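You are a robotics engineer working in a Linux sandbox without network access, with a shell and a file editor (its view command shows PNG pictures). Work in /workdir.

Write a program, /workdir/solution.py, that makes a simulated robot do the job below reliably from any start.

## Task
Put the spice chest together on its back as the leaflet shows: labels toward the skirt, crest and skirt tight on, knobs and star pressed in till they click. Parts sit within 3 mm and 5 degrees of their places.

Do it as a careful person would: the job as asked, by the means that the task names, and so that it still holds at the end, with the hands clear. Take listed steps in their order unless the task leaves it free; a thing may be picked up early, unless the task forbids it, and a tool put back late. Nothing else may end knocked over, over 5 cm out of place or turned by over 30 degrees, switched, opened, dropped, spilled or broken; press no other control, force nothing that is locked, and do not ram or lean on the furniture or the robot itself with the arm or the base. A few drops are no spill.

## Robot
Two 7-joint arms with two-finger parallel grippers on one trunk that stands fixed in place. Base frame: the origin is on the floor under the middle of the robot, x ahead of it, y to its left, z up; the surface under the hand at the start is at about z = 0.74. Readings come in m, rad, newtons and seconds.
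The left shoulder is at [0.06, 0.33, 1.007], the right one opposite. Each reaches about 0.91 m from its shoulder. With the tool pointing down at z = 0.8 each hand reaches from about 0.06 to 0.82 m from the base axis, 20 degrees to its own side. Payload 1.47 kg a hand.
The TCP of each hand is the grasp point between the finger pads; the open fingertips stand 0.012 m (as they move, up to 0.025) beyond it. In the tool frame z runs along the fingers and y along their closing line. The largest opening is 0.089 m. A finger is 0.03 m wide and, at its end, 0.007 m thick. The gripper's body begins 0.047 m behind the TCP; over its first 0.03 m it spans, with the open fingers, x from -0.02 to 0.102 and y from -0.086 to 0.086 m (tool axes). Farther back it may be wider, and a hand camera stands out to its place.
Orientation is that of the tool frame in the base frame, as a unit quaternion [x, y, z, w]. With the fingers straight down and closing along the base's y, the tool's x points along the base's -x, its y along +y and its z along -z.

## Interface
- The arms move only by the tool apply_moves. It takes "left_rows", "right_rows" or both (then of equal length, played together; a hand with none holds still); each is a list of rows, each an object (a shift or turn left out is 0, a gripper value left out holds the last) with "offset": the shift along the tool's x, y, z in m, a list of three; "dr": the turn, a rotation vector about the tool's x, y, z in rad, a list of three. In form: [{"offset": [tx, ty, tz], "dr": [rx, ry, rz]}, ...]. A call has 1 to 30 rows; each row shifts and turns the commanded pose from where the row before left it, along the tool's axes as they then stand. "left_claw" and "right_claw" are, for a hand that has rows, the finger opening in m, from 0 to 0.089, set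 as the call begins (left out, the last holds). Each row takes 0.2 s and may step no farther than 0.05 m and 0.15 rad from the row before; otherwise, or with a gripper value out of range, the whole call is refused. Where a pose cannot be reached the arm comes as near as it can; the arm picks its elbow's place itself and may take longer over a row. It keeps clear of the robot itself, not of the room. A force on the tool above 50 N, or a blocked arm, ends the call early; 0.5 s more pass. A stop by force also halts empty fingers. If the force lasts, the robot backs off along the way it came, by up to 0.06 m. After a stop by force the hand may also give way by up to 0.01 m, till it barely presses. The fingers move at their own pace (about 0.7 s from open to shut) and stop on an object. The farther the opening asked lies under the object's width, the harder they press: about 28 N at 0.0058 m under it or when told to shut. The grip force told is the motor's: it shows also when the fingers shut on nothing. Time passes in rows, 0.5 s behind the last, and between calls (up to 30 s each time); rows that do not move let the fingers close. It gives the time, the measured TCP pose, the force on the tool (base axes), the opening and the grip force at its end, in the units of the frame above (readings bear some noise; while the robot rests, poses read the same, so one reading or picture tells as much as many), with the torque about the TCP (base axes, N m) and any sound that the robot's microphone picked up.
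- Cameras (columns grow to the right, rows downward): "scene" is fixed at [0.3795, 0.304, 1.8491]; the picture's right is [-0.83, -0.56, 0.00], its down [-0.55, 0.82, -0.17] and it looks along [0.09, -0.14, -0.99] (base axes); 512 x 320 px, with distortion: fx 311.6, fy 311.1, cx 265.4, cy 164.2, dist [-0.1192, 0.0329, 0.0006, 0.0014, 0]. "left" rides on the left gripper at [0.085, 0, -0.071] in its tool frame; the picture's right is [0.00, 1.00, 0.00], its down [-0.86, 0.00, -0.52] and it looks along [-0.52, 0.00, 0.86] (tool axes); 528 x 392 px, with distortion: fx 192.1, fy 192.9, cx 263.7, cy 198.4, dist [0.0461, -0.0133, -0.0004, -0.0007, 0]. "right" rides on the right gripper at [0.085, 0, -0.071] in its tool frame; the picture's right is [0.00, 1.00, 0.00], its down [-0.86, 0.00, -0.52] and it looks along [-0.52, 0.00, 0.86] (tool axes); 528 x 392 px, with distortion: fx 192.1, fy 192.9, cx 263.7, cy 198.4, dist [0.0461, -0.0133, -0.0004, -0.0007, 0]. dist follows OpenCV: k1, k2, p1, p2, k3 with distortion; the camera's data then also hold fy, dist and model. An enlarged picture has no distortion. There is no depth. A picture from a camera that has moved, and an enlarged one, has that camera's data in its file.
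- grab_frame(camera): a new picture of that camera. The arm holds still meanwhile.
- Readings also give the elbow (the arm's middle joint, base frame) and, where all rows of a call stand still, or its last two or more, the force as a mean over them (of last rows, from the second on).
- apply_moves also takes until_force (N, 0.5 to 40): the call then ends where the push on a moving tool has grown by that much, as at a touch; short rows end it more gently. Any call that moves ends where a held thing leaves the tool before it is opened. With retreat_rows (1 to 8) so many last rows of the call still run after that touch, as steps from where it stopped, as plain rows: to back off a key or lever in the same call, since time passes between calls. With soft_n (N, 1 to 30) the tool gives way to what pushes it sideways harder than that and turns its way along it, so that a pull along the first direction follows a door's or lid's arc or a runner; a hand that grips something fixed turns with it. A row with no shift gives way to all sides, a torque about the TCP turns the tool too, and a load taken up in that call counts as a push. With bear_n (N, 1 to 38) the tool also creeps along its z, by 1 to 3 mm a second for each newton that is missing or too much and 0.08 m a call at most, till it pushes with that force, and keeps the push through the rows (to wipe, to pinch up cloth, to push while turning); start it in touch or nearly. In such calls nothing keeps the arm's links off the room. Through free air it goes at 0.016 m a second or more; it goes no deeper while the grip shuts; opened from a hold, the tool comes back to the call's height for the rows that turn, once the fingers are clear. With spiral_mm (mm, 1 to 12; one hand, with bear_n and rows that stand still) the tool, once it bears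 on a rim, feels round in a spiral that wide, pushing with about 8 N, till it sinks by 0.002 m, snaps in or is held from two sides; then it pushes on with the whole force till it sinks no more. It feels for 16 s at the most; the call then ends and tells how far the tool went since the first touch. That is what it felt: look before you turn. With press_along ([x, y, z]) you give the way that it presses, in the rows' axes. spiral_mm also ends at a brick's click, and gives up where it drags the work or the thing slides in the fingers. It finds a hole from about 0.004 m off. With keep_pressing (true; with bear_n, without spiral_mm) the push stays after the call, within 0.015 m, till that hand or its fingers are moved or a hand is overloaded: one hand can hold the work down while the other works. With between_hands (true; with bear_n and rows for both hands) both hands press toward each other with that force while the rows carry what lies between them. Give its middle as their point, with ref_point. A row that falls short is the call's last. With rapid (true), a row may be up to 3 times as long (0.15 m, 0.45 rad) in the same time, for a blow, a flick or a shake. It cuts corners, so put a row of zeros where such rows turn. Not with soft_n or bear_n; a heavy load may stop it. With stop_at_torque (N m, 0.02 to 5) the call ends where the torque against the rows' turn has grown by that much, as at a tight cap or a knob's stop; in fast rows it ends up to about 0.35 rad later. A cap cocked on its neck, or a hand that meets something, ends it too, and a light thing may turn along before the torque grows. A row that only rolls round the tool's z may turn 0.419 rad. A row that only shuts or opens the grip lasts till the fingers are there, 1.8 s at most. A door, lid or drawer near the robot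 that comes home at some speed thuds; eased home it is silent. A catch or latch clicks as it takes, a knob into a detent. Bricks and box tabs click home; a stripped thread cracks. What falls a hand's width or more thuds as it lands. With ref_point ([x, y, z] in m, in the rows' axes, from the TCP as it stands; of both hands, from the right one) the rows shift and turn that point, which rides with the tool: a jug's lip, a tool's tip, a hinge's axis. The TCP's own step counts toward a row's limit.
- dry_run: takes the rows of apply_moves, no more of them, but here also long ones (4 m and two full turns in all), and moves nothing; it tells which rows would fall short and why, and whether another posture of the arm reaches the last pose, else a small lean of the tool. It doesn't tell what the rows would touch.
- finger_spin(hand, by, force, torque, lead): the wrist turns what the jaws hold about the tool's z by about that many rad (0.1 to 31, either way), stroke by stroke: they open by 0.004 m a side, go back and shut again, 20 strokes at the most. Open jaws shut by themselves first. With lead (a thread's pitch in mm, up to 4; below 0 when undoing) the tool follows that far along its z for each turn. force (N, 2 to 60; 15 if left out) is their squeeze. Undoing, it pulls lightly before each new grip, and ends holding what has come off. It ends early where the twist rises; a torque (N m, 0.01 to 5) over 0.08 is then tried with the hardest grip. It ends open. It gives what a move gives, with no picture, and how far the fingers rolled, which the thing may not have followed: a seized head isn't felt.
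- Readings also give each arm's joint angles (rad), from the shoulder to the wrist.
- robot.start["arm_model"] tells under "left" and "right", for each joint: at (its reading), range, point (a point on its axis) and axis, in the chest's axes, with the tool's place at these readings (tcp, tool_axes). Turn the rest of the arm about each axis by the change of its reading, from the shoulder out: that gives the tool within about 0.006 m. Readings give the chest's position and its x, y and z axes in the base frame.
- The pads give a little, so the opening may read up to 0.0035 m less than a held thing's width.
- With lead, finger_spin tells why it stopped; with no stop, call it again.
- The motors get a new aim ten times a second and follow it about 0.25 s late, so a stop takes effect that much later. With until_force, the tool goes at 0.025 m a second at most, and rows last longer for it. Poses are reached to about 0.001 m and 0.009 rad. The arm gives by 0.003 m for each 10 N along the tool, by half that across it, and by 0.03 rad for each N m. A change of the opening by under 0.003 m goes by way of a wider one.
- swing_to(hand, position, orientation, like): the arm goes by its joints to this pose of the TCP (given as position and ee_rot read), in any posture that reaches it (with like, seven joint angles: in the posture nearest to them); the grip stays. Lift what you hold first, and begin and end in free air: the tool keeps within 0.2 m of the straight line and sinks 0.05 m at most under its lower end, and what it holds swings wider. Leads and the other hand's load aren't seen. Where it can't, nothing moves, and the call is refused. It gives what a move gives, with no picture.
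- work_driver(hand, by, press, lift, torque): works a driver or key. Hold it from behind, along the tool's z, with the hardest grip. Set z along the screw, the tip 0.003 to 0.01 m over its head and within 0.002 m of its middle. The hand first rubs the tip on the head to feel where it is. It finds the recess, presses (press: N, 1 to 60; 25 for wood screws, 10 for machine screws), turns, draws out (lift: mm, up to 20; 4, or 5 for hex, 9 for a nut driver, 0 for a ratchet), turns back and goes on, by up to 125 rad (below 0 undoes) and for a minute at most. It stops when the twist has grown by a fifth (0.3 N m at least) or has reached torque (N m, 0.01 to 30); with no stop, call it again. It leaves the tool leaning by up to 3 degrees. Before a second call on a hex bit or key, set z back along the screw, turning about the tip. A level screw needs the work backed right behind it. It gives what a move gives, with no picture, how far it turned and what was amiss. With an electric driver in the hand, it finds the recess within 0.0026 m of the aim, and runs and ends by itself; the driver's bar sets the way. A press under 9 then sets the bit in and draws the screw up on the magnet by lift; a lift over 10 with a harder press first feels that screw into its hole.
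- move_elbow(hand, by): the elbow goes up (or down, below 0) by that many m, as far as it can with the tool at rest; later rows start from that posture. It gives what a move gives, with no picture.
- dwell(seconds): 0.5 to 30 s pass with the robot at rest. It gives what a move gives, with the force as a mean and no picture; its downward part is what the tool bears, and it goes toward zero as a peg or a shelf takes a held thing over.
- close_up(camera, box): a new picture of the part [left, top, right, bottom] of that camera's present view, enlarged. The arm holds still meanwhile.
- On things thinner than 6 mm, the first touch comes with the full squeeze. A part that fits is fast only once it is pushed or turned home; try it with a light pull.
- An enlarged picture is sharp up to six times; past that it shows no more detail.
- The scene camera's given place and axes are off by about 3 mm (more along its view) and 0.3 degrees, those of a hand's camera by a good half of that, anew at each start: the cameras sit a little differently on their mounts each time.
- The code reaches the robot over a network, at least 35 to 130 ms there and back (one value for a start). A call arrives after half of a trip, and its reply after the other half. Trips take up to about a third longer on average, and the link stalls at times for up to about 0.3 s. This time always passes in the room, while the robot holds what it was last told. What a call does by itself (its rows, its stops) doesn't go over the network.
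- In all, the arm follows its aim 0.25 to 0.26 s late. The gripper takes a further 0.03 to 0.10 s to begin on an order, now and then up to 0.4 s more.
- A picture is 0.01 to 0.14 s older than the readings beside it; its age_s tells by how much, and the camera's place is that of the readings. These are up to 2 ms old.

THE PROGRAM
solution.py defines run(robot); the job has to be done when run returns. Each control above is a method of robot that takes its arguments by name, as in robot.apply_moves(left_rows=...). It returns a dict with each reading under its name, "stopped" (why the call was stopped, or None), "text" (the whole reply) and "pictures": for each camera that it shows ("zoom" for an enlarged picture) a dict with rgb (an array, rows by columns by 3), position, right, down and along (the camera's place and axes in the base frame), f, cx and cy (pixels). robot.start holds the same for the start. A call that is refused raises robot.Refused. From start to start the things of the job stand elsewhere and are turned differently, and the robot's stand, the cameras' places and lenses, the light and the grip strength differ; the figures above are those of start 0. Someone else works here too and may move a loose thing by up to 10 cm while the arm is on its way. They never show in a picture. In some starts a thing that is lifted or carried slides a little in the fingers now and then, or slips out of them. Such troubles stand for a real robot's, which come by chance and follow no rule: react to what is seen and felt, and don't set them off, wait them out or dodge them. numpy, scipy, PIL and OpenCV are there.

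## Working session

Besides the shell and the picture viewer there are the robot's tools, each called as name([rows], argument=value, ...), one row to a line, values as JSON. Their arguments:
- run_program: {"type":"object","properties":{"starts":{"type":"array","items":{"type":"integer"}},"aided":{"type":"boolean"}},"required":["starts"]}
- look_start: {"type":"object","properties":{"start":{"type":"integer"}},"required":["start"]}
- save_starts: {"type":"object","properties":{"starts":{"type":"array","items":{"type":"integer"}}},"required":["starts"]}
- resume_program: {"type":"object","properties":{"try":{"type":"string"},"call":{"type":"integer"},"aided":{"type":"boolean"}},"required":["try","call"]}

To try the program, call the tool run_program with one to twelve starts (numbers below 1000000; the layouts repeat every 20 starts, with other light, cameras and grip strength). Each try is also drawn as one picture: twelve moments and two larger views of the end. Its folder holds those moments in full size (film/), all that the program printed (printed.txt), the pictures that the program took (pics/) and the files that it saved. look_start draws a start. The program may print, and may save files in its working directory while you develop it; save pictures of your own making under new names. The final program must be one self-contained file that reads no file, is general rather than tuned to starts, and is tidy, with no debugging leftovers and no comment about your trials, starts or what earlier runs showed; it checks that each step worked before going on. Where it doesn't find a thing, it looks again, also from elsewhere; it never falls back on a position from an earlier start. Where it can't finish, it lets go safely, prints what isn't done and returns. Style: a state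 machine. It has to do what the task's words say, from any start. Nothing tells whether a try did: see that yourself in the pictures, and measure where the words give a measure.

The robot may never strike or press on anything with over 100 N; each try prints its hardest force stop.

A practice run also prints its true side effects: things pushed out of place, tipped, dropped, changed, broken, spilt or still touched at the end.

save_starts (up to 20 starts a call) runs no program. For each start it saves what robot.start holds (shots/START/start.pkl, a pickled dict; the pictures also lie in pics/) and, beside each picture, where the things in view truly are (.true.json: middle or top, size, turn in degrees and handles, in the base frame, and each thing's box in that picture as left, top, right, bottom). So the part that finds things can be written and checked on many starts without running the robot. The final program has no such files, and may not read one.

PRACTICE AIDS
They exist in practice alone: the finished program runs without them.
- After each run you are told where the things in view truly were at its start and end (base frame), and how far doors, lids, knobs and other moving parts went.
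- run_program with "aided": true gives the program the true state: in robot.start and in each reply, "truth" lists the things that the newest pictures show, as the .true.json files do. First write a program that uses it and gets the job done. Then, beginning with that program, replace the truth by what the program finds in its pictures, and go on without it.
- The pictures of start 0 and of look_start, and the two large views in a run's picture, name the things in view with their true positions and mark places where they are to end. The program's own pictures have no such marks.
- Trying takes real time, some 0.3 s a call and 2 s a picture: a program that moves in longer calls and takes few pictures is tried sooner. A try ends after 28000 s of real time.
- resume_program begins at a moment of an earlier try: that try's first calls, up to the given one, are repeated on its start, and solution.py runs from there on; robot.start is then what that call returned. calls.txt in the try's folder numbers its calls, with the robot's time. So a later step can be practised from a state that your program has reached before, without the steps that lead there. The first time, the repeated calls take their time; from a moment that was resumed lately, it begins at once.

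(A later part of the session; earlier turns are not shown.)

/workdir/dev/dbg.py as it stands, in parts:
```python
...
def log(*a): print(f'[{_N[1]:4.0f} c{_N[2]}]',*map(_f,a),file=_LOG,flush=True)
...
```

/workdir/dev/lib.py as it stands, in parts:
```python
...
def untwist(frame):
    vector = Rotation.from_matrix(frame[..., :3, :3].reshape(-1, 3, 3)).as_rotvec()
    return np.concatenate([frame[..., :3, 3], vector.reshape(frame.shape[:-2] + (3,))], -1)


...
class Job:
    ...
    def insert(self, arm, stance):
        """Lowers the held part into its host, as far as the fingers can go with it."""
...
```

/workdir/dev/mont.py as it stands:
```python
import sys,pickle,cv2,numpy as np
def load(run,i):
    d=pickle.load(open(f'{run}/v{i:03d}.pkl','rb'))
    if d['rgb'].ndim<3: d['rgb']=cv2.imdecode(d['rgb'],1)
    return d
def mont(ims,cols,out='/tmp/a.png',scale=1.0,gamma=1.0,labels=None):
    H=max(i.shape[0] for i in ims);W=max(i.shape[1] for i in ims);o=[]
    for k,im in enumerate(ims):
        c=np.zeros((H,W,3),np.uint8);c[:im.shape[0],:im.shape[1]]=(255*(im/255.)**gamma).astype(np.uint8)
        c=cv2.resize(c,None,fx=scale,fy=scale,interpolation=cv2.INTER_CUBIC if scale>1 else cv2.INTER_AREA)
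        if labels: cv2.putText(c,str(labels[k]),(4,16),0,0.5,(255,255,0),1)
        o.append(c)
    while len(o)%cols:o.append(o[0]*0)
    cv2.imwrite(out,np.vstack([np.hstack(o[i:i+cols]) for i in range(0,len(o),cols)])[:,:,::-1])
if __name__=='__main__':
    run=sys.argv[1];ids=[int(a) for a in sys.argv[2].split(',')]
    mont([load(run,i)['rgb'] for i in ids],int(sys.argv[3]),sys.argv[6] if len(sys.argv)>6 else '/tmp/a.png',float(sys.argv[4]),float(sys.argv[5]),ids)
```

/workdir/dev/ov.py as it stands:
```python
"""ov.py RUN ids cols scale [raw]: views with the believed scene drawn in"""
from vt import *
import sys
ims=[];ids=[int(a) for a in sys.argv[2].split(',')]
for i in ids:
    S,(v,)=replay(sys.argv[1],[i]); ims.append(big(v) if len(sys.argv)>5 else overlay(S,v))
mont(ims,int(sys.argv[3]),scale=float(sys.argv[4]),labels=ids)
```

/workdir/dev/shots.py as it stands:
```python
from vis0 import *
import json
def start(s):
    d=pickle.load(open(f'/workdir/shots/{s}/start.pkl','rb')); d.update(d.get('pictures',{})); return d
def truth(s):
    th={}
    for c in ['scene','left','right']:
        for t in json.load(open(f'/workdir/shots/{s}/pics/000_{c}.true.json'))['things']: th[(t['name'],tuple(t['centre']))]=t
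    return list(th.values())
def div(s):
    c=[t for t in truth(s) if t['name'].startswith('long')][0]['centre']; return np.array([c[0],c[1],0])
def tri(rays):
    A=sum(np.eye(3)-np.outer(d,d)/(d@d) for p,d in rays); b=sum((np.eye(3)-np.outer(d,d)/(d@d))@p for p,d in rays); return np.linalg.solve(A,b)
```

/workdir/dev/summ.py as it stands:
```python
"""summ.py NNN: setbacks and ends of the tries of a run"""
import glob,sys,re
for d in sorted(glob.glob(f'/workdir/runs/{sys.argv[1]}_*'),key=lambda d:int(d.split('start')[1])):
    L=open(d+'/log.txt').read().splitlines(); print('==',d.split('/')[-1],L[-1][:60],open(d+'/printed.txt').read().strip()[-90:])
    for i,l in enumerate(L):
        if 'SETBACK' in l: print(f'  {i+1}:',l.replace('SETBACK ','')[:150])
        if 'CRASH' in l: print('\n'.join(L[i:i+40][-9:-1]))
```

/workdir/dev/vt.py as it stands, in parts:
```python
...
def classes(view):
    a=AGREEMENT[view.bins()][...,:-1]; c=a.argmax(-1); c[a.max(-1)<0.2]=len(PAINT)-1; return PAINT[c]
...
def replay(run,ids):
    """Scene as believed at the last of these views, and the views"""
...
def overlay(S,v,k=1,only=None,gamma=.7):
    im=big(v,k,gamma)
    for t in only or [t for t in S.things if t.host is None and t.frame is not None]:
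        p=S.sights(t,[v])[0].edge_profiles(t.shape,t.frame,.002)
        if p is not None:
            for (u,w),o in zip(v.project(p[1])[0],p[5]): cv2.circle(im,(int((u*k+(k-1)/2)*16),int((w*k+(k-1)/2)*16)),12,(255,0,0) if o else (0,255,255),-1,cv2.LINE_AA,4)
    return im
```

View /workdir/runs/017_start9/film.png

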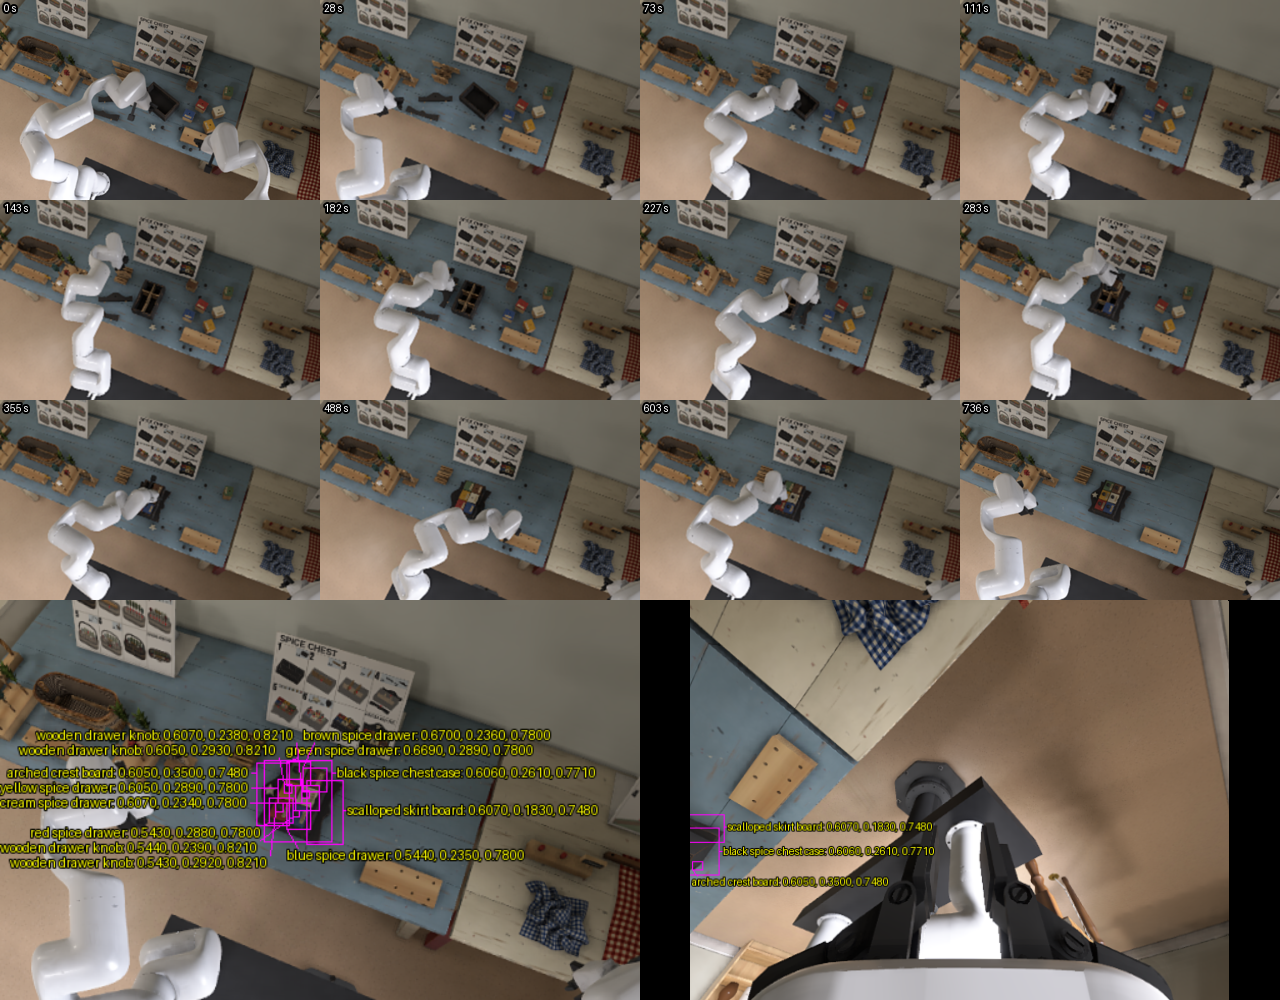

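```bash
cd /workdir; python dev/summ.py 017
```

```text
== 017_start0 [ 772 c370] cpu 281.03 wall 1376.33 Not done: star, knob, knob, knob, knob, knob, knob
  124: [ 243 c145] skirt : it is not tight on
  134: [ 255 c154] skirt : the skirt is not where it was
  249: [ 455 c287] star : the crest is not under it
  268: [ 483 c305] star : its place is not to be seen
  278: [ 534 c317] star : its place is not to be seen
  292: [ 585 c329] star : its place is not to be seen
  304: [ 636 c341] star : its place is not to be seen
  315: [ 688 c353] star : its place is not to be seen
  327: [ 738 c365] star : its place is not to be seen
== 017_start3 [ 673 c399] cpu 148.19 wall 1131.37 Not done: yellow drawer, blue drawer, star, knob, knob, knob, knob, knob, knob
  97: [ 201 c111] skirt : the case is not where it was
  135: [ 260 c153] green drawer : it is not where it was
  163: [ 344 c195] green drawer : the case is not under it
  189: [ 378 c219] green drawer : the case is not under it
  215: [ 414 c243] green drawer : the case is not under it
  256: [ 479 c288] blue drawer : the case is not where it was
  305: [ 566 c344] yellow drawer : it is not in its place
  314: [ 578 c353] brown drawer : it is not where it was
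  336: [ 613 c374] yellow drawer : there is no way to move it
  343: [ 625 c379] yellow drawer : there is no way to move it
  350: [ 636 c384] yellow drawer : there is no way to move it
  357: [ 647 c389] yellow drawer : there is no way to move it
  364: [ 657 c393] yellow drawer : there is no way to move it
  371: [ 667 c398] yellow drawer : there is no way to move it
== 017_start9 [ 736 c452] cpu 106.04 wall 1199.75 The spice chest is put together.
  241: [ 464 c279] star : the crest is not under it
== 017_start14 [1401 c722] cpu 370.24 wall 2117.58 Not done: knob, knob, knob, knob
  267: [ 492 c317] knob : it is not in its place
  292: [ 540 c338] knob : it does not go in
  308: [ 560 c352] knob : it is not in its place
  330: [ 612 c374] knob : it is not in its place
  354: [ 701 c419] knob : it is not in its place
  396: [ 808 c479] knob : it is not in its place
  424: [ 901 c524] knob : it is not in its place
  441: [ 972 c556] knob : it is not to be seen
  451: [1081 c588] knob : it is not where it was
  466: [1135 c616] knob : it is not to be seen
  473: [1190 c640] knob : it is not to be seen
  480: [1252 c668] knob : it is not to be seen
  487: [1311 c693] knob : it is not to be seen
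  494: [1381 c721] knob : it is not to be seen
```

```bash
cd /workdir; sed -n '228,330p' runs/017_start9/log.txt | cut -c1-170 | sed 's/stopped in row \([0-9]*\) ([a-z]* hand): the force on the tool changed by as much/STOP\1/'
```

```text
[ 437 c265]     . apply l 8   F (-0.7 -0.2 0.3) T (-0.2 0.1 0.2) w 53.30 off (0.7 0.1 -0.1)
[ 439 c266]     . apply l 1   F (0.4 0.5 -0.2) T (0.4 -0.2 -0.3) w 38.10 off (0.7 0.1 -0.0)
[ 440 c267] CARRY star
[ 447 c271]     hand star v 77 ok 0.79 0.47 (0.5 0.5 -0.1 0.1 -0.5 -0.2) lean 0.41
[ 447 c272]     fit crest v 78 ok 0.87 0.56 (-2.4 -1.2 -0.0 -0.0 -0.0 -0.5)
[ 447 c272] PLACE star l tool (602.8 356.5 783.1 -108.3 0.5) lift 0.00 open 44.90 cost 0.12 crest GOAL
[ 449 c273]     . apply l 7   F (0.3 0.8 -0.1) T (0.0 -0.2 -0.3) w 38.10 off (0.1 -0.1 10.1)
[ 451 c274]     . apply l 7 STOP6  F (-0.8 0.2 0.8) T (0.3 0.1 -0.1) w 38.10 off (-0.2 -0.3 6.9)
[ 457 c275]     . apply l 24   F (1.3 1.5 2.5) T (0.5 -0.9 -0.1) w 38.10 off (0.7 0.4 4.9)
[ 458 c276]     . apply l 4 STOP4  F (1.4 2.4 1.7) T (0.9 -0.3 -0.1) w 38.10 off (0.9 0.4 4.6)
[ 463 c277]     . apply l 24   F (-0.5 1.4 0.4) T (0.2 0.5 0.1) w 38.10 off (0.6 -0.7 1.1)
[ 464 c278]     . apply l 2   F (-0.7 1.0 1.7) T (0.0 0.4 0.2) w 38.10 off (0.7 -0.7 0.2)
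[ 464 c279]     fit crest v 79 UNSEEN
[ 464 c279] SETBACK star : the crest is not under it
[ 464 c279] RECOVER star
[ 466 c280] SEARCH star
[ 474 c285]     fit case v 81 ok 0.77 0.60 (-1.5 -1.6 0.0 -0.0 -0.0 0.7)
[ 474 c285]     fit rack v 81 ok 0.83 0.92 (-0.9 0.1 0.1 0.0 -0.0 0.0)
[ 474 c285]     fit crest v 81 ok 0.80 0.92 (0.7 -1.3 -0.1 0.0 0.0 1.5)
[ 474 c285] CARRY star
[ 476 c287]     hand star v 82 ok 0.84 0.81 (0.3 0.1 -0.1 0.1 0.1 -0.2) lean 0.23
[ 476 c288]     fit peg board v 83 ok 0.92 0.45 (0.7 -0.2 -0.1 0.0 -0.0 0.1)
[ 476 c288] PLACE star l tool (491.8 -24.3 783.9 84.4 0.4) lift 0.00 open 52.90 cost 1.12 peg board 
[ 480 c289]     . apply l 7   F (-0.6 0.0 -0.3) T (-0.3 0.3 -0.1) w 38.10 off (0.4 -0.6 9.6)
[ 482 c290]     . apply l 7   F (-2.7 -0.7 2.7) T (-0.4 0.8 0.0) w 38.10 off (0.8 -0.4 0.3)
[ 482 c291]     fit peg board v 84 ok 0.91 0.30 (0.0 -0.2 0.0 0.0 0.0 -0.1)
[ 484 c294]     fit peg board v 85 ok 0.89 0.58 (0.1 -0.1 -0.1 0.0 0.0 -0.1)
[ 484 c294]     fit star v 85 ok 0.76 0.89 (-0.3 0.2 0.1 -0.4 -0.5 -0.1)
[ 484 c294] APPROACH star
[ 486 c296]     fit peg board v 86 ok 0.88 0.42 (0.1 -0.1 0.4 -0.0 0.0 0.0)
[ 486 c296]     fit star v 86 ok 0.83 0.90 (-0.5 0.3 -0.0 -0.0 -0.0 0.1)
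[ 486 c296] GRIP star l tool (492.8 -25.2 784.2 84.1 0.0) lift 0.00 open 52.90 cost 0.12 table 
[ 488 c297]     . apply l 7   F (-0.1 -0.8 -0.2) T (0.0 -0.1 -0.1) w 52.70 off (-0.7 -0.1 0.5)
[ 489 c298]     . apply l 1   F (0.6 0.0 1.0) T (0.0 0.4 -0.1) w 38.00 off (-0.6 -0.1 0.7)
[ 491 c299] CARRY star
[ 495 c303]     hand star v 87 BAD 0.48 0.85 (7.8 0.4 2.0 -0.0 -23.7 0.1) lean 23.53
[ 495 c304]     fit crest v 88 ok 0.73 0.89 (0.3 0.0 -0.0 -0.0 0.0 -0.0)
[ 495 c304] PLACE star l tool (606.7 356.1 783.7 109.0 0.0) lift 0.00 open 44.90 cost 0.12 crest GOAL
[ 499 c305]     . apply l 7   F (-0.4 0.5 0.2) T (0.0 0.2 -0.2) w 38.00 off (-0.3 -0.8 9.8)
[ 501 c306]     . apply l 7   F (-0.3 -0.9 1.8) T (-0.4 0.1 0.1) w 38.00 off (1.2 -0.3 0.2)
[ 501 c307]     fit crest v 89 ok 0.72 0.88 (-0.0 0.2 -0.0 -0.0 0.0 0.0)
[ 503 c310]     fit crest v 90 ok 0.72 0.90 (0.1 -0.1 0.0 0.0 0.0 0.1)
[ 503 c310]     fit star v 90 ok 0.86 0.86 (-0.7 -0.2 2.5 -0.3 -0.5 -0.4)
[ 503 c310] PRESS star
[ 506 c312]     . apply l 2   F (-0.2 -0.8 0.1) T (-0.1 0.0 0.0) w 0.10 off (-2.5 -0.8 40.6)
[ 506 c313]     fit crest v 91 ok 0.73 0.92 (-0.5 0.5 -0.1 -0.0 -0.0 -0.0)
[ 508 c314]     . apply l 4   F (-0.1 0.2 0.2) T (0.0 0.0 0.0) w 0.10 off (-1.7 -0.9 22.6)
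[ 510 c315]     . apply l 15 STOP8 ['heard: snap'] F (-0.1 0.0 1.1) T (0.0 -0.3 -0.1) w 0.10 off (-2.1 -0
[ 511 c317]     fit crest v 92 ok 0.76 0.92 (0.9 -0.4 0.0 -0.0 0.0 -0.0)
[ 511 c317]     fit star v 92 ok 0.87 0.84 (-0.6 -0.1 1.0 -0.2 -0.1 -0.5)
[ 511 c317] APPROACH knob
[ 515 c320]     fit knob v 93 ok 0.85 0.92 (0.5 -1.1 0.0 0.0 -0.0 0.0)
[ 515 c320] GRIP knob l tool (478.7 124.2 778.6 98.8 0.0) lift 0.00 open 34.10 cost 0.00 table 
[ 518 c321]     . apply l 8   F (-0.3 0.3 -0.9) T (-0.1 0.2 0.2) w 34.00 off (0.5 -2.0 -1.3)
[ 520 c322]     . apply l 1   F (-0.5 0.3 0.0) T (0.2 0.1 0.2) w 19.20 off (-0.0 -1.0 -1.0)
[ 521 c323] CARRY knob
[ 524 c326]     hand knob v 94 ok 0.88 0.80 (0.7 -0.4 0.3 0.0 -1.9 0.0) lean 1.78
[ 524 c327]     fit case v 95 ok 0.75 0.60 (0.3 -0.5 -0.2 -0.0 0.0 0.1)
[ 524 c327] PLACE knob l tool (542.8 237.7 843.8 91.0 1.9) lift 0.00 open 26.10 cost 0.01 blue drawer GOAL
[ 527 c328]     . apply l 7   F (0.1 0.3 -0.2) T (0.0 0.3 0.1) w 19.20 off (0.6 -0.9 8.7)
[ 529 c329]     . apply l 7  ['heard: snap'] F (-0.9 -0.1 2.2) T (0.1 0.6 0.0) w 19.20 off (0.4 -0.5 0.2)
[ 529 c330]     fit case v 96 ok 0.76 0.70 (0.2 -0.1 0.1 -0.0 -0.0 0.0)
[ 532 c333]     fit case v 97 ok 0.77 0.56 (0.5 -0.1 0.0 -0.0 0.0 0.0)
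[ 532 c333]     fit knob v 97 ok 0.87 0.91 (-0.3 -0.2 0.3 0.0 -0.6 0.0)
[ 532 c333] APPROACH knob
[ 536 c335]     fit knob v 98 ok 0.83 0.91 (0.5 -0.7 0.0 0.0 -0.0 0.0)
[ 536 c335] GRIP knob l tool (509.3 37.2 778.6 90.4 0.0) lift 0.00 open 34.10 cost 0.09 table 
[ 539 c336]     . apply l 8   F (-0.5 -0.2 0.2) T (-0.2 -0.1 -0.1) w 34.10 off (1.3 -0.2 -0.4)
[ 540 c337]     . apply l 1   F (0.4 0.2 -0.2) T (-0.3 0.3 -0.2) w 19.50 off (1.5 -0.2 -0.4)
[ 542 c338] CARRY knob
[ 546 c341]     hand knob v 99 ok 0.89 0.75 (0.3 -0.5 0.5 -0.0 -1.7 0.0) lean 1.78
[ 546 c342]     fit case v 100 ok 0.70 0.41 (-0.1 -0.0 -0.0 -0.0 -0.0 0.0)
[ 546 c342] PLACE knob l tool (606.3 248.8 843.8 91.1 1.7) lift 0.00 open 26.10 cost 0.01 cream drawer GOAL
[ 549 c343]     . apply l 7   F (-0.7 -0.2 0.0) T (-0.1 -0.2 -0.1) w 19.30 off (0.4 -0.9 9.4)
[ 552 c344]     . apply l 7 STOP7 ['heard: snap'] F (-0.1 -0.6 0.4) T (0.3 0.3 0.1) w 19.30 off (0.7 -1.5
[ 552 c345]     fit case v 101 ok 0.70 0.77 (-0.2 -0.0 -0.1 -0.0 -0.0 0.1)
[ 554 c348]     fit case v 102 ok 0.67 0.37 (-0.2 -0.3 0.0 -0.0 0.0 0.1)
[ 554 c348]     fit knob v 102 ok 0.88 0.91 (-0.7 -0.6 1.3 0.0 -0.6 0.0)
[ 554 c348] APPROACH knob
[ 564 c352]     fit knob v 103 ok 0.92 0.95 (-1.6 0.1 0.0 -0.0 -0.0 0.0)
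[ 564 c352] GRIP knob r tool (726.1 -10.1 776.0 -14.9 30.0) lift 0.00 open 34.10 cost 0.28 table 
[ 569 c353]     . apply r 11   F (-0.4 1.7 0.0) T (-0.2 -0.1 -0.2) w 34.30 off (0.3 0.1 0.1)
[ 570 c354]     . apply r 1   F (-0.1 -0.1 0.9) T (0.0 0.0 -0.3) w 19.70 off (0.5 0.1 1.0)
[ 571 c355] CARRY knob
[ 576 c358]     hand knob v 104 ok 0.94 0.64 (1.1 -0.4 -0.0 0.1 0.0 -0.0) lean 0.45
[ 576 c359]     fit case v 105 ok 0.71 0.53 (-0.6 0.1 -0.0 -0.0 0.0 -0.1)
[ 576 c359] PLACE knob r tool (533.0 286.1 843.6 31.2 30.0) lift 2.16 open 26.10 cost 0.15 red drawer GOAL
[ 579 c360]     . apply r 7   F (-0.1 -0.5 0.3) T (-0.2 0.0 0.5) w 19.70 off (0.4 0.6 10.6)
[ 581 c361]     . apply r 5   F (-0.5 -0.4 2.0) T (0.1 -0.1 -0.2) w 19.70 off (0.7 0.3 5.3)
[ 586 c362]     . apply r 24   F (0.1 0.0 0.5) T (0.1 -0.1 -0.1) w 19.70 off (0.2 -0.4 1.0)
[ 587 c363]     . apply r 2   F (0.1 -0.1 -0.7) T (-0.1 0.1 0.3) w 19.70 off (0.7 0.3 3.2)
[ 587 c364]     fit case v 106 ok 0.69 0.56 (0.1 0.1 -0.1 -0.0 0.0 -0.2)
[ 590 c367]     fit case v 107 ok 0.73 0.53 (0.2 0.4 0.1 -0.0 0.0 -0.1)
[ 590 c367]     fit knob v 107 ok 0.90 0.82 (-0.4 -0.0 -2.1 0.2 0.2 0.0)
[ 590 c367] PRESS knob
[ 599 c371]     . apply l 1   F (0.8 0.2 -0.3) T (-0.1 0.1 0.2) w 0.00 off (8.9 4.7 45.5)
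[ 599 c372]     fit case v 108 ok 0.67 0.47 (0.4 -0.4 -0.1 0.0 -0.0 0.0)
[ 601 c373]     . apply l 4   F (-0.6 -0.5 0.2) T (-0.1 -0.3 0.0) w 0.00 off (8.0 4.9 26.9)
[ 603 c374]     . apply l 15 STOP7 ['heard: snap'] F (0.1 0.1 0.4) T (0.2 0.2 -0.1) w 0.00 off (9.3 5.6 1
[ 604 c376]     fit case v 109 ok 0.69 0.49 (0.0 0.4 -0.1 0.0 -0.0 0.0)
[ 604 c376]     fit knob v 109 ok 0.82 0.55 (-0.8 0.1 -0.8 0.0 0.0 -0.0)
[ 604 c376] APPROACH knob
[ 610 c379]     fit knob v 110 ok 0.91 0.93 (0.5 -0.8 0.0 0.0 -0.0 -0.0)
```

```bash
cd /workdir; cat > dev/lg.sh <<'EOF'
#!/bin/bash
# lg.sh RUN from,to
sed -n "$2p" /workdir/runs/$1/log.txt | sed 's/stopped in row \([0-9]*\) ([a-z]* hand): the force on the tool changed by as much/STOP\1/; s/     */ /g; s/\. apply/./; s/-0\.0/0/g; s/0\.0\([ )]\)/0\1/g' | cut -c1-${3:-150}
EOF
chmod +x dev/lg.sh; dev/lg.sh 017_start0 108,145; echo ...; dev/lg.sh 017_start0 236,280
```

```text
[ 212 c124] CARRY skirt
[ 218 c128] hand skirt v 37 ok 0.82 0.95 (0 0.8 0.7 0.1 0.3 -0.1) lean 0.19
[ 218 c129] fit case v 38 ok 0.84 0.83 (-0.6 0.2 0 0 0 0)
[ 218 c129] PLACE skirt l tool (380.9 212.5 767.6 -89.3 0.3) lift 0.00 open 40.80 cost 0.03 case GOAL
[ 221 c130] . l 7 STOP7  F (-0.4 -0.6 0.4) T (-0.1 -0.3 -0.2) w 34.20 off (0.6 -0.4 1.0)
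[ 223 c133] fit case v 39 ok 0.85 0.80 (0 -0.3 -0.1 0 0 0)
[ 223 c133] fit skirt v 39 ok 0.76 0.94 (-0.3 -0.9 0.1 0 0 0.2)
[ 223 c133] PUSH skirt
[ 232 c137] . r 1   F (0.6 0.5 -0.6) T (0.1 -0.1 0.2) w 0.00 off (52.7 0.8 116.7)
[ 232 c138] fit case v 40 ok 0.88 0.54 (0.1 -0.1 -0.2 0 0 0.1)
[ 232 c138] fit skirt v 40 ok 0.92 0.75 (-0.1 0.5 0 0 0 -0.1)
[ 237 c140] . r 9   F (-0.1 -0.5 0.4) T (-0.2 -0.1 -0.2) w 0.00 off (-41.1 -0.3 0.1)
[ 240 c141] . r 11   F (1.1 -0.2 -0.2) T (-0.3 0.2 -0.3) w 0.00 off (13.2 0.5 -0.4)
[ 243 c144] . r 4   F (-0.4 -0.3 0.8) T (0 -0.1 -0.3) w 0.00 off (52.0 0.6 119.3)
[ 243 c145] fit case v 41 ok 0.83 0.46 (0.1 0 -0.1 0 0 0)
[ 243 c145] fit skirt v 41 ok 0.84 0.74 (0 1.5 0 0 0 -0.1)
[ 243 c145] SETBACK skirt : it is not tight on
[ 243 c145] PUSH skirt
[ 245 c146] . r 2   F (-0.1 0.2 0.5) T (0.2 -0.1 0.2) w 0.00 off (51.6 0.9 118.1)
[ 245 c147] fit case v 42 ok 0.83 0.43 (-0.1 0.2 0 0 0 0)
[ 245 c147] fit skirt v 42 ok 0.84 0.66 (0 -0.1 0 0 0 0)
[ 249 c149] . r 9   F (-0.3 0 -0.3) T (-0.1 -0.2 -0.1) w 0.00 off (2.1 0.5 -1.2)
[ 251 c150] . r 3   F (-0.1 0.2 0.1) T (0.3 0.1 0.4) w 0.00 off (11.9 0.6 0.2)
[ 255 c153] . r 5   F (0.3 0.3 0.7) T (-0.1 0 0) w 0.00 off (52.0 0.6 117.9)
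[ 255 c154] fit case v 43 ok 0.85 0.46 (0 -0.1 0 0 0 0)
[ 255 c154] fit skirt v 43 UNSEEN
[ 255 c154] SETBACK skirt : the skirt is not where it was
[ 255 c154] SEARCH skirt
[ 264 c159] fit case v 45 ok 0.81 0.67 (-0.1 0 0.1 0 0 0.1)
[ 264 c159] fit crest v 45 UNSEEN
[ 264 c159] fit skirt v 45 ok 0.89 0.93 (-0.1 1.0 0 0 0 -0.1)
[ 264 c159] fit star v 45 ok 0.80 0.50 (-0.1 0.1 0.1 0 0 -0.1)
[ 264 c159] fit knob v 45 ok 0.85 0.89 (0 -0.2 0.1 0 0 0.2)
[ 264 c159] PUSH skirt
[ 265 c160] . l 3   F (0.1 0.1 -0.3) T (0.1 -0.2 -0.1) w 0.20 off (52.7 0.3 117.7)
[ 265 c161] fit case v 46 ok 0.88 0.83 (-0.1 0.9 0.5 0 0 0)
[ 265 c161] fit skirt v 46 ok 0.78 0.92 (0.3 -0.9 0.2 0 0 -0.1)
[ 270 c163] . l 9   F (-0.3 0.2 0.6) T (-0.1 0 -0.1) w 0.20 off (4.1 -0.3 0.5)
...
[ 433 c271] GRIP star l tool (520.1 62.0 774.2 60.9 0) lift 0.00 open 52.90 cost 0.12 table 
[ 437 c272] . l 8   F (-0.5 0.5 0.4) T (-0.1 -0.2 0.2) w 53.40 off (-0.6 0.3 0.4)
[ 438 c273] . l 1   F (-0.2 0.4 -0.6) T (-0.2 -0.3 -0.2) w 38.20 off (-0.6 0.3 0.6)
[ 439 c274] CARRY star
[ 444 c278] hand star v 79 ok 0.89 0.70 (-0.4 -0.3 0.3 0.1 0.3 0.2) lean 0.32
[ 444 c279] fit crest v 80 ok 0.70 0.88 (0.8 1.1 0 0 0 0.3)
[ 444 c279] CARRY star
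[ 451 c283] hand star v 81 ok 0.83 0.50 (-0.3 -0.1 -0.3 0 0 0) lean 0.16
[ 451 c284] fit crest v 82 ok 0.81 0.65 (0 -0.4 0 0 0 0)
[ 451 c284] PLACE star l tool (603.6 212.8 783.3 -161.1 0.3) lift 0.00 open 44.90 cost 0.12 crest GOAL
[ 453 c285] . l 7   F (0 0.4 0.4) T (-0.3 0 0) w 38.20 off (-0.7 0.1 9.3)
[ 455 c286] . l 7  ['heard: snap'] F (2.4 0.3 1.3) T (1.2 -0.3 -0.3) w 38.20 off (0.3 0.9 -0.5)
[ 455 c287] fit crest v 83 UNSEEN
[ 455 c287] SETBACK star : the crest is not under it
[ 455 c287] RECOVER star
[ 457 c288] SEARCH star
[ 463 c293] fit case v 85 BAD 0.53 0.09 (0.1 0.9 -0.1 0 0 -0.1)
[ 463 c293] fit crest v 85 BAD 0.24 -0.40 (-0.3 1.0 0 0 0 -1.0)
[ 463 c293] found case (497.6 214.1 739.9 -89.4 0)
[ 463 c293] found crest None
[ 463 c293] SURVEY star
[ 483 c305] fit case v 91 BAD 0.55 0.29 (0.6 0.7 0.1 0 0 0)
[ 483 c305] fit peg board v 91 BAD 0.70 0.12 (0.4 -0.7 0 0 0 0.2)
[ 483 c305] fit skirt v 91 BAD 0.32 0.45 (-1.0 -0.9 -0.1 0 0 -0.1)
[ 483 c305] fit knob v 91 BAD 0.43 0.33 (-1.2 -0.7 0 0 0 0.2)
[ 483 c305] fit knob v 91 BAD 0.35 0.51 (0.3 -1.1 0 0 0 0.1)
[ 483 c305] found case None
[ 483 c305] found peg board None
[ 483 c305] found crest None
[ 483 c305] found skirt (430.4 213.0 739.9 90.6 0)
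[ 483 c305] found knob None
[ 483 c305] found knob None
[ 483 c305] SETBACK star : its place is not to be seen
[ 483 c305] cpu survey 32.31
[ 483 c305] SURVEY star
[ 534 c317] fit knob v 97 BAD 0.46 0.78 (-0.2 0.3 0 0 0 -0.1)
[ 534 c317] found case None
[ 534 c317] found peg board None
[ 534 c317] found crest None
[ 534 c317] found knob (621.2 -103.4 744.3 154.3 72.0)
[ 534 c317] found knob (841.9 245.3 768.0 60.5 180)
[ 534 c317] found knob (430.8 78.8 740 14.8 0)
[ 534 c317] SETBACK star : its place is not to be seen
[ 534 c317] cpu survey 31.33
[ 534 c317] SURVEY star
```

```bash
cd /workdir; dev/lg.sh 017_start14 254,332 130
```

```text
[ 478 c305] PLACE knob r tool (530.5 100.4 843.5 -44.5 14.6) lift 0.34 open 26.10 cost 0.03 blue drawer GOAL
[ 481 c306] . r 7   F (-0.5 -0.1 -0.3) T (0.1 0 0.1) w 19.10 off (0.3 0 9.1)
[ 483 c307] . r 6   F (0.6 -1.4 2.2) T (-0.2 -0.2 -0.1) w 19.10 off (0.4 0.5 1.7)
[ 483 c308] fit case v 88 ok 0.65 0.69 (0 0.3 -0.2 0 0 -0.1)
[ 485 c311] fit case v 89 ok 0.72 0.66 (0.3 0.1 -0.2 0 0 -0.1)
[ 485 c311] fit knob v 89 ok 0.88 0.79 (-0.5 0.2 -0.4 -0.1 -0.1 0.1)
[ 485 c311] PRESS knob
[ 487 c312] . r 2   F (0.2 0.5 0.5) T (0 0.2 0.4) w 0.10 off (7.3 -7.5 48.0)
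[ 487 c313] fit case v 90 ok 0.73 0.69 (-0.2 -0.1 -0.2 0 0 0)
[ 489 c314] . r 4   F (-0.3 -0.2 -0.1) T (0.5 -0.2 -0.1) w 0.10 off (7.9 -8.4 29.9)
[ 491 c315] . r 15 stopped in row 8 (right hand): the force on the tool changed by as muc ['heard: snap'] F (0.2 -0.1 1.4) T (0.1 
[ 492 c317] fit case v 91 ok 0.72 0.73 (0.5 0 0 0 0 0.1)
[ 492 c317] fit knob v 91 UNSEEN
[ 492 c317] SETBACK knob : it is not in its place
[ 492 c317] SEARCH knob
[ 500 c322] fit case v 93 ok 0.69 0.63 (0.3 -0.7 0.5 0 0 0.1)
[ 500 c322] fit crest v 93 ok 0.85 0.87 (0.9 -0.7 0.1 0 0 0.1)
[ 500 c322] fit skirt v 93 ok 0.90 0.92 (0.1 0.8 0 0 0 0.2)
[ 500 c322] found knob (535.4 96.0 814.5 33.0 0)
[ 500 c322] cpu search 7.82
[ 500 c322] APPROACH knob
[ 509 c324] fit knob v 94 BAD 0.61 0.42 (0.3 -0.5 0 0 0 0)
[ 509 c324] now knob (533.3 100 814.4 28.5 0)
[ 509 c324] GRIP knob l tool (533.3 100 852.9 118.5 0) lift 0.00 open 34.10 cost 0.00 table 
[ 512 c325] . l 9   F (-0.5 -0.4 0.9) T (0.2 -0.4 -0.2) w 34.50 off (-0.3 0 -0.5)
[ 514 c326] . l 1   F (-0.5 0.8 -0.2) T (0.2 0.3 -0.2) w 19.60 off (-0.4 -0.1 -0.3)
[ 515 c327] CARRY knob
[ 516 c329] hand knob v 95 ok 0.79 0.80 (-0.8 -0.6 -4.5 0 -1.2 0) lean 1.34
[ 516 c330] fit case v 96 ok 0.75 0.61 (0.3 -0.1 0.2 0 0 0.1)
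[ 516 c330] PLACE knob l tool (533.5 98.3 848.9 105.5 1.2) lift 0.00 open 26.10 cost 0.01 blue drawer GOAL
[ 519 c331] . l 6   F (0.2 -0.3 0) T (0.1 -0.4 0.4) w 19.60 off (-0.1 0.2 8.5)
[ 521 c332] . l 7 STOP7  F (-1.0 0.6 0.9) T (0.4 -0.2 0) w 19.60 off (0 0.2 4.1)
[ 526 c333] . l 24   F (0.1 2.2 2.8) T (0.3 -0.4 -0.3) w 19.60 off (-0.3 0.3 3.6)
[ 527 c334] . l 2 STOP2  F (-0.4 0.4 1.6) T (-0.4 -0.1 -0.1) w 19.60 off (-0.4 0.4 3.6)
[ 533 c335] . l 24   F (-0.7 0.1 6.1) T (-0.4 0.6 0.3) w 19.60 off (0.3 -0.4 3.7)
[ 534 c336] . l 1   F (-2.7 0.9 9.4) T (-0.2 0.9 -0.2) w 19.60 off (0.7 -0.5 3.7)
[ 539 c337] . l 24   F (-3.0 2.9 11.6) T (0.3 0.8 -0.1) w 19.40 off (1.3 -0.5 3.4)
[ 540 c338] . l 2   F (-0.4 -0.2 6.6) T (0.3 -0.1 -0.1) w 19.40 off (1.2 -0.4 3.4)
[ 540 c338] SETBACK knob : it does not go in
[ 540 c338] RECOVER knob
[ 541 c339] SEARCH knob
[ 548 c343] fit case v 98 ok 0.66 0.48 (-0.2 -0.7 -0.1 0 0 0.4)
[ 548 c343] fit crest v 98 ok 0.87 0.87 (-0.5 0.3 0 0 0 0)
[ 548 c343] fit skirt v 98 ok 0.82 0.94 (-0.3 0.8 0 0 0 0.2)
[ 548 c343] CARRY knob
[ 552 c344] . l 8  ['heard: pop'] F (-0.6 -0.6 -0.1) T (0.1 0.1 -0.4) w 19.40 off (-0.1 0.7 35.2)
[ 552 c345] hand knob v 99 ok 0.64 0.69 (-5.0 -0.2 1.4 0 8.5 0) lean 8.18
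[ 552 c346] fit peg board v 100 ok 0.98 0.91 (-0.3 0.6 0 0 0 0)
[ 552 c346] PLACE knob l tool (440.9 -25.9 791.8 -90.1 7.3) lift 0.00 open 34.10 cost 1.01 peg board 
[ 555 c347] . l 7   F (-0.3 0.3 0) T (-0.4 0 0) w 19.40 off (-0.5 0.7 8.9)
[ 557 c348] . l 7   F (0.1 0.7 3.7) T (0.7 0 0.1) w 19.40 off (0.8 -0.4 1.8)
[ 557 c349] fit peg board v 101 ok 0.97 0.90 (-0.1 0.2 -0.1 0 0 0)
[ 560 c352] fit peg board v 102 ok 0.79 0.88 (0 0.3 0 0 0 0)
[ 560 c352] fit knob v 102 BAD 0.34 0.48 (0.4 -2.1 -0.8 0.5 0.1 0)
[ 560 c352] SETBACK knob : it is not in its place
[ 560 c352] SEARCH knob
[ 567 c357] fit case v 104 ok 0.71 0.73 (-0.3 3.6 0 0 0 -1.5)
[ 567 c357] fit peg board v 104 ok 0.89 0.91 (0 -0.4 0 0 0 0)
[ 567 c357] fit knob v 104 ok 0.85 0.83 (-0.5 0.4 0.1 0 0 -0.4)
[ 567 c357] found knob (434.9 -8.1 762.8 3.1 72.0)
[ 567 c357] cpu choose 8.98
[ 567 c357] APPROACH knob
[ 582 c360] fit knob v 105 ok 0.91 0.95 (-0.4 0.1 -0.1 0 -1.9 -0.6)
[ 582 c360] cpu approach 12.75
[ 582 c360] GRIP knob r tool (435.1 -40.1 787.6 -88.9 12.0) lift 0.00 open 34.10 cost 1.13 table 
[ 597 c361] . r 10   F (0.3 0.2 -0.7) T (0.3 -0.3 -0.2) w 33.80 off (0.1 -0.3 0.3)
[ 598 c362] . r 1   F (0.7 -0.3 0.8) T (-0.1 0.2 0.1) w 19.30 off (0.1 -0.3 0.2)
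[ 600 c363] CARRY knob
[ 605 c367] hand knob v 106 ok 0.85 0.71 (-0.4 -0.2 -2.7 0.1 -0.1 0) lean 0.37
[ 605 c368] fit case v 107 ok 0.72 0.67 (-1.4 -0.8 0 0 0 0.2)
[ 605 c368] PLACE knob r tool (518.8 103.0 847.4 -15.1 59.9) lift 0.00 open 26.10 cost 0.86 blue drawer GOAL
[ 608 c369] . r 6   F (0.7 0 0.7) T (-0.3 0.3 -0.2) w 19.30 off (0.2 -0.1 9.7)
[ 610 c370] . r 7   F (-0.5 0.1 -1.1) T (-0.2 0 0) w 19.30 off (0.3 -0.3 -1.6)
[ 610 c371] fit case v 108 ok 0.72 0.58 (-0.3 -0.1 0 0 0 0)
[ 612 c374] fit case v 109 ok 0.69 0.74 (0.4 -0.2 0 0 0 0)
[ 612 c374] fit knob v 109 BAD 0.59 0.38 (0 0.4 1.7 -0.1 0.1 0)
[ 612 c374] SETBACK knob : it is not in its place
[ 612 c374] SEARCH knob
[ 626 c380] fit case v 111 ok 0.65 0.40 (0.8 -0.1 0.3 0 0 -0.2)
```

```bash
cd /workdir/dev; python ov.py 017_start14 89,91,94,102,105,109 3 0.8 raw; cp /tmp/a.png /tmp/b.png;  python ov.py 017_start14 89,91,94,102,105,109 3 0.8
```

```text
(no output)
```

View /tmp/b.png

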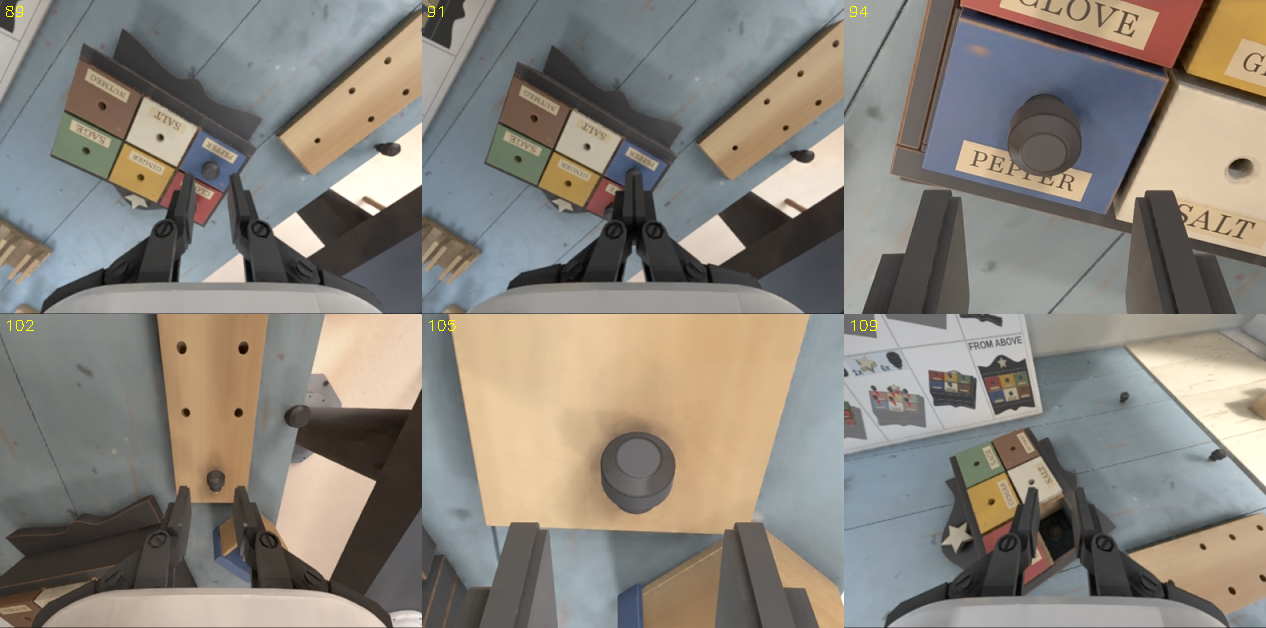

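```bash
cd /workdir; dev/lg.sh 017_start3 90,103 130; echo ...; dev/lg.sh 017_start3 132,166 130; echo ...;  dev/lg.sh 017_start3 250,262 130;  echo ...;  dev/lg.sh 017_start3 292,336 130
```

```text
[ 185 c102] PLACE skirt l tool (380.3 153.0 769.2 90.5 0) lift 0.00 open 40.80 cost 0.03 case GOAL
[ 188 c103] . l 7 STOP7  F (0.1 0.5 0) T (0 -0.2 0) w 33.80 off (-0.5 -0.4 -0.6)
[ 190 c106] fit case v 33 ok 0.82 0.80 (0.4 -0.2 0.2 0 0 0.1)
[ 190 c106] fit skirt v 33 ok 0.78 0.39 (0.4 0.7 0.2 0 0 0.2)
[ 190 c106] PUSH skirt
[ 201 c110] . r 1   F (-0.3 -0.9 0.3) T (0.2 0.1 0.3) w 0.00 off (52.8 1.1 116.0)
[ 201 c111] fit case v 34 BAD 0.48 0.47 (0.9 -0.8 -0.2 0 0 0)
[ 201 c111] SETBACK skirt : the case is not where it was
[ 201 c111] SEARCH skirt
[ 209 c116] fit case v 36 ok 0.69 0.64 (-0.1 0.1 0 0 0 0.1)
[ 209 c116] fit green drawer v 36 ok 0.63 0.75 (0.3 2.3 0 0 0 0.1)
[ 209 c116] fit skirt v 36 ok 0.81 0.91 (0.5 -0.7 0 0 0 0.1)
[ 209 c116] fit knob v 36 ok 0.77 0.70 (0.5 2.0 0 0 0 -0.4)
[ 209 c116] PUSH skirt
...
[ 257 c151] fit crest v 44 ok 0.78 0.73 (0 -0.1 0 0 0 0.1)
[ 257 c151] APPROACH green drawer
[ 260 c153] fit green drawer v 45 BAD 0.09 -0.94 (0.2 -0.9 0 0 0 -1.0)
[ 260 c153] SETBACK green drawer : it is not where it was
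[ 260 c153] SEARCH green drawer
[ 271 c158] fit case v 47 ok 0.57 0.69 (2.7 1.5 -0.2 0 0 0.3)
[ 271 c158] fit peg board v 47 ok 0.73 0.64 (0.6 0 -0.2 0 0 -0.1)
[ 271 c158] fit red drawer v 47 ok 0.74 0.86 (-1.4 -1.0 -0.1 0 0 0.4)
[ 271 c158] fit blue drawer v 47 ok 0.72 0.48 (-0.6 0.8 -0.1 0 0 -0.9)
[ 271 c158] fit crest v 47 ok 0.78 0.87 (2.7 0.5 -0.1 0 0 0.3)
[ 271 c158] fit skirt v 47 UNSEEN
[ 271 c158] fit knob v 47 BAD 0.45 0.74 (-0.6 0 1.2 0 0 0)
[ 271 c158] fit knob v 47 ok 0.82 0.54 (-0.2 -2.2 0 0 0 -0.3)
[ 271 c158] fit knob v 47 ok 0.81 0.88 (-0.6 1.1 0 0 0 -0.2)
[ 271 c158] found green drawer (604.6 -75.7 739.9 15.8 0)
[ 271 c158] found knob None
[ 271 c158] SURVEY green drawer
[ 314 c182] found knob (363.3 -142.4 740 39.5 0)
[ 314 c182] cpu survey 11.45
[ 314 c182] APPROACH green drawer
[ 328 c185] fit green drawer v 59 ok 0.63 0.86 (-0.7 -2.3 -0.2 0 0 -0.6)
[ 328 c185] GRIP green drawer r tool (603.9 -77.1 812.5 15.8 0) lift 0.00 open 65.00 cost 0.08 table 
[ 332 c186] . r 10   F (-0.4 0.3 -0.3) T (-0.1 0.3 -0.2) w 65.60 off (0.5 -1.0 1.5)
[ 333 c187] . r 1   F (-0.8 0.6 0.3) T (-0.1 0.1 0.2) w 49.90 off (0.6 -0.9 1.6)
[ 334 c188] CARRY green drawer
[ 338 c191] hand green drawer v 60 ok 0.79 0.84 (0.1 -0.9 -1.6 0.3 -0.8 0) lean 0.91
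[ 338 c192] fit case v 61 ok 0.65 0.60 (-0.6 -0.3 -0.1 0 0 0.1)
[ 338 c192] PLACE green drawer r tool (536.3 90.3 822.1 -89.7 0.8) lift 4.65 open 57.00 cost 0.05 case GOAL
[ 341 c193] . r 6   F (0.5 -0.6 -0.5) T (0.1 -0.3 0.1) w 49.90 off (0.2 0.3 57.3)
[ 344 c194] . r 11   F (0.4 2.9 -0.6) T (0.4 0.1 -0.4) w 49.90 off (-1.1 0 4.7)
[ 344 c195] fit case v 62 BAD 0.49 0.74 (0.4 0.2 0 0 0 0.1)
[ 344 c195] SETBACK green drawer : the case is not under it
[ 344 c195] RECOVER green drawer
[ 345 c196] SEARCH green drawer
[ 351 c201] fit case v 64 ok 0.66 0.48 (3.5 1.4 -0.1 0 0 0.1)
...
[ 472 c282] fit case v 90 ok 0.77 0.57 (0.4 2.0 0.1 0 0 -0.3)
[ 472 c282] PLACE blue drawer l tool (483.7 213.2 814.5 90.1 0.6) lift 10.65 open 57.00 cost 0.11 case GOAL
[ 474 c283] . l 7   F (-0.1 0.3 0) T (0.1 -0.1 0) w 50.30 off (0.4 0.5 57.3)
[ 477 c284] . l 10   F (-0.3 0.8 1.6) T (0.4 0.5 -0.3) w 50.30 off (0.5 -0.5 10.7)
[ 477 c285] fit case v 91 ok 0.64 0.53 (-0.3 0.6 0.7 0 0 -0.7)
[ 479 c288] fit case v 92 BAD 0.57 0.47 (0 1.3 0.4 0 0 -0.5)
[ 479 c288] SETBACK blue drawer : the case is not where it was
[ 479 c288] SEARCH blue drawer
[ 487 c292] fit case v 94 ok 0.68 0.61 (-1.1 0.2 0.6 0 0 0)
[ 487 c292] fit crest v 94 ok 0.78 0.80 (-0.2 1.8 0 0 0 0.4)
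[ 487 c292] fit skirt v 94 ok 0.88 0.91 (-6.9 -0.2 0 0 0 0.5)
[ 487 c292] fit knob v 94 ok 0.91 0.81 (-0.7 -0.2 0 0 0 0)
[ 487 c292] found skirt (442.2 152.7 739.5 90 0)
...
[ 546 c330] fit yellow drawer v 105 ok 0.67 0.45 (-1.2 3.6 -0.1 0 0 -0.2)
[ 546 c330] GRIP yellow drawer r tool (816.8 -156.0 811.3 33.0 30) lift 0.00 open 65.00 cost 0.51 table 
[ 550 c331] . r 11   F (0.1 -0.7 -0.1) T (-0.4 -0.2 -0.1) w 65.00 off (-0.6 0.3 1.4)
[ 552 c332] . r 1   F (0.3 0.2 2.0) T (-0.4 0.3 0.4) w 49.80 off (-0.5 0.4 1.7)
[ 553 c333] CARRY yellow drawer
[ 558 c337] hand yellow drawer v 106 BAD 0.90 08 (-0.2 0.8 -2.5 -0.6 0 0) lean 0.50
[ 558 c338] fit case v 107 ok 0.71 0.52 (0.9 2.1 -0.1 0 0 0.2)
[ 558 c338] PLACE yellow drawer r tool (539.0 146.0 817.0 90.5 30.1) lift 24.19 open 57.00 cost 0.37 case GOAL
[ 561 c339] . r 7   F (0.8 -0.2 0) T (-0.3 0.2 -0.2) w 49.80 off (-1.5 0.8 57.5)
[ 563 c340] . r 7   F (-0.4 -0.1 -0.1) T (0.1 0.4 0) w 49.80 off (-1.1 0.8 25.2)
[ 563 c341] fit case v 108 ok 0.68 0.32 (0.1 0.3 0 0 0 0)
[ 566 c344] fit case v 109 ok 0.73 0.60 (0 0 -0.1 0 0 0)
[ 566 c344] fit yellow drawer v 109 BAD 0.93 0.19 (-0.1 0 1.5 -0.4 -0.8 -0.1)
[ 566 c344] SETBACK yellow drawer : it is not in its place
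[ 566 c344] SEARCH yellow drawer
[ 571 c349] fit case v 111 ok 0.64 0.45 (0.2 -0.6 -0.1 0 0 -0.1)
[ 571 c349] fit crest v 111 ok 0.77 0.87 (0.2 -2.6 0 0 0 -0.1)
[ 571 c349] fit skirt v 111 UNSEEN
[ 571 c349] fit knob v 111 ok 0.88 0.68 (0.8 -0.3 0 0 0 0)
[ 571 c349] found yellow drawer (539.1 151.6 744.4 -89.7 0)
[ 571 c349] APPROACH brown drawer
[ 578 c353] fit brown drawer v 112 BAD 0.75 0.04 (-0.9 2.1 -0.4 0 0 0.6)
[ 578 c353] SETBACK brown drawer : it is not where it was
[ 578 c353] SEARCH brown drawer
[ 586 c357] fit peg board v 114 ok 0.77 0.83 (-0.6 -0.9 -0.1 0 0 0)
[ 586 c357] fit knob v 114 ok 0.79 0.47 (-1.1 -1.2 0 0 0 -0.2)
[ 586 c357] fit knob v 114 ok 0.80 0.54 (-0.4 -0.6 0 0 0 -0.1)
[ 586 c357] fit knob v 114 ok 0.84 0.50 (0.4 -1.6 0 0 0 -0.2)
[ 586 c357] fit knob v 114 ok 0.82 0.92 (-0.6 -0.8 0 0 0 0)
[ 586 c357] found brown drawer (502.0 -307.4 739.9 176.7 0)
[ 586 c357] APPROACH brown drawer
[ 595 c360] fit brown drawer v 115 ok 0.69 0.79 (1.0 -0.3 -0.5 0 0 0.6)
[ 595 c360] GRIP brown drawer r tool (501.1 -307.1 810.2 -92.7 0) lift 0.00 open 75.00 cost 0.25 table 
[ 599 c361] . r 10   F (0.3 -0.1 0.1) T (0.1 0 0.1) w 75.20 off (-1.2 0.9 1.4)
[ 601 c362] . r 1   F (-0.3 0.1 0.9) T (0.4 -0.1 -0.1) w 60.00 off (-0.6 0.4 1.5)
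[ 602 c363] CARRY brown drawer
[ 606 c367] hand brown drawer v 116 ok 0.85 0.56 (1.1 -1.6 -1.6 -0.3 0.3 -0.1) lean 0.30
[ 606 c368] fit case v 117 ok 0.75 0.64 (0.4 -1.4 0 0 0 -0.1)
[ 606 c368] PLACE brown drawer r tool (485.2 88.7 817.8 0.4 0.3) lift 16.74 open 67.00 cost 0.17 case GOAL
[ 609 c369] . r 6   F (-0.3 0 -0.4) T (0 -0.1 0.4) w 60.00 off (-0.6 -0.4 57.5)
[ 611 c370] . r 9   F (-1.0 0.4 1.7) T (0.7 1.0 0.1) w 60.00 off (0.2 -0.7 18.0)
[ 611 c371] fit case v 118 ok 0.75 0.70 (0.4 0.5 0 0 0 0.5)
[ 613 c374] fit case v 119 ok 0.67 0.74 (0.8 0.6 -0.5 0 0 0.4)
[ 613 c374] fit brown drawer v 119 ok 0.82 0.79 (0 -0.1 1.9 -0.9 -0.2 0)
[ 613 c374] SETBACK yellow drawer : there is no way to move it
```

```bash
cd /workdir/dev; cat > /tmp/t.py <<'EOF'
import sys; sys.path.insert(0,'/workdir/dev')
from vt import *
ims=[];ids=[34,62,106,112]
for i in ids:
    S,(v,)=replay('017_start3',[i]); ims+= [overlay(S,v,gamma=1),classes(v)]
    print(i,(untwist(v.lens.error)*1000).round(1),v.lens.table.round(3))
S,(v,)=replay('017_start3',[33]); print('left',(untwist(v.lens.error)*1000).round(1),v.lens.table.round(3))
mont(ims,4,scale=.65)
EOF
python /tmp/t.py
```

```text
34 [ 2.  -0.7  4.6 -2.6 -0.6 -0.8] [ 4.478 -0.091  0.063]
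62 [ 2.  -0.7  4.6 -2.6 -0.6 -0.8] [ 4.478 -0.091  0.063]
106 [ 2.  -0.7  4.6 -2.6 -0.6 -0.8] [ 4.478 -0.091  0.063]
112 [ 2.  -0.7  4.6 -2.6 -0.6 -0.8] [ 4.478 -0.091  0.063]
left [ 0.7  0.2  1.5  0.8 -0.8  0.9] [ 4.798 -0.083  0.046]
```

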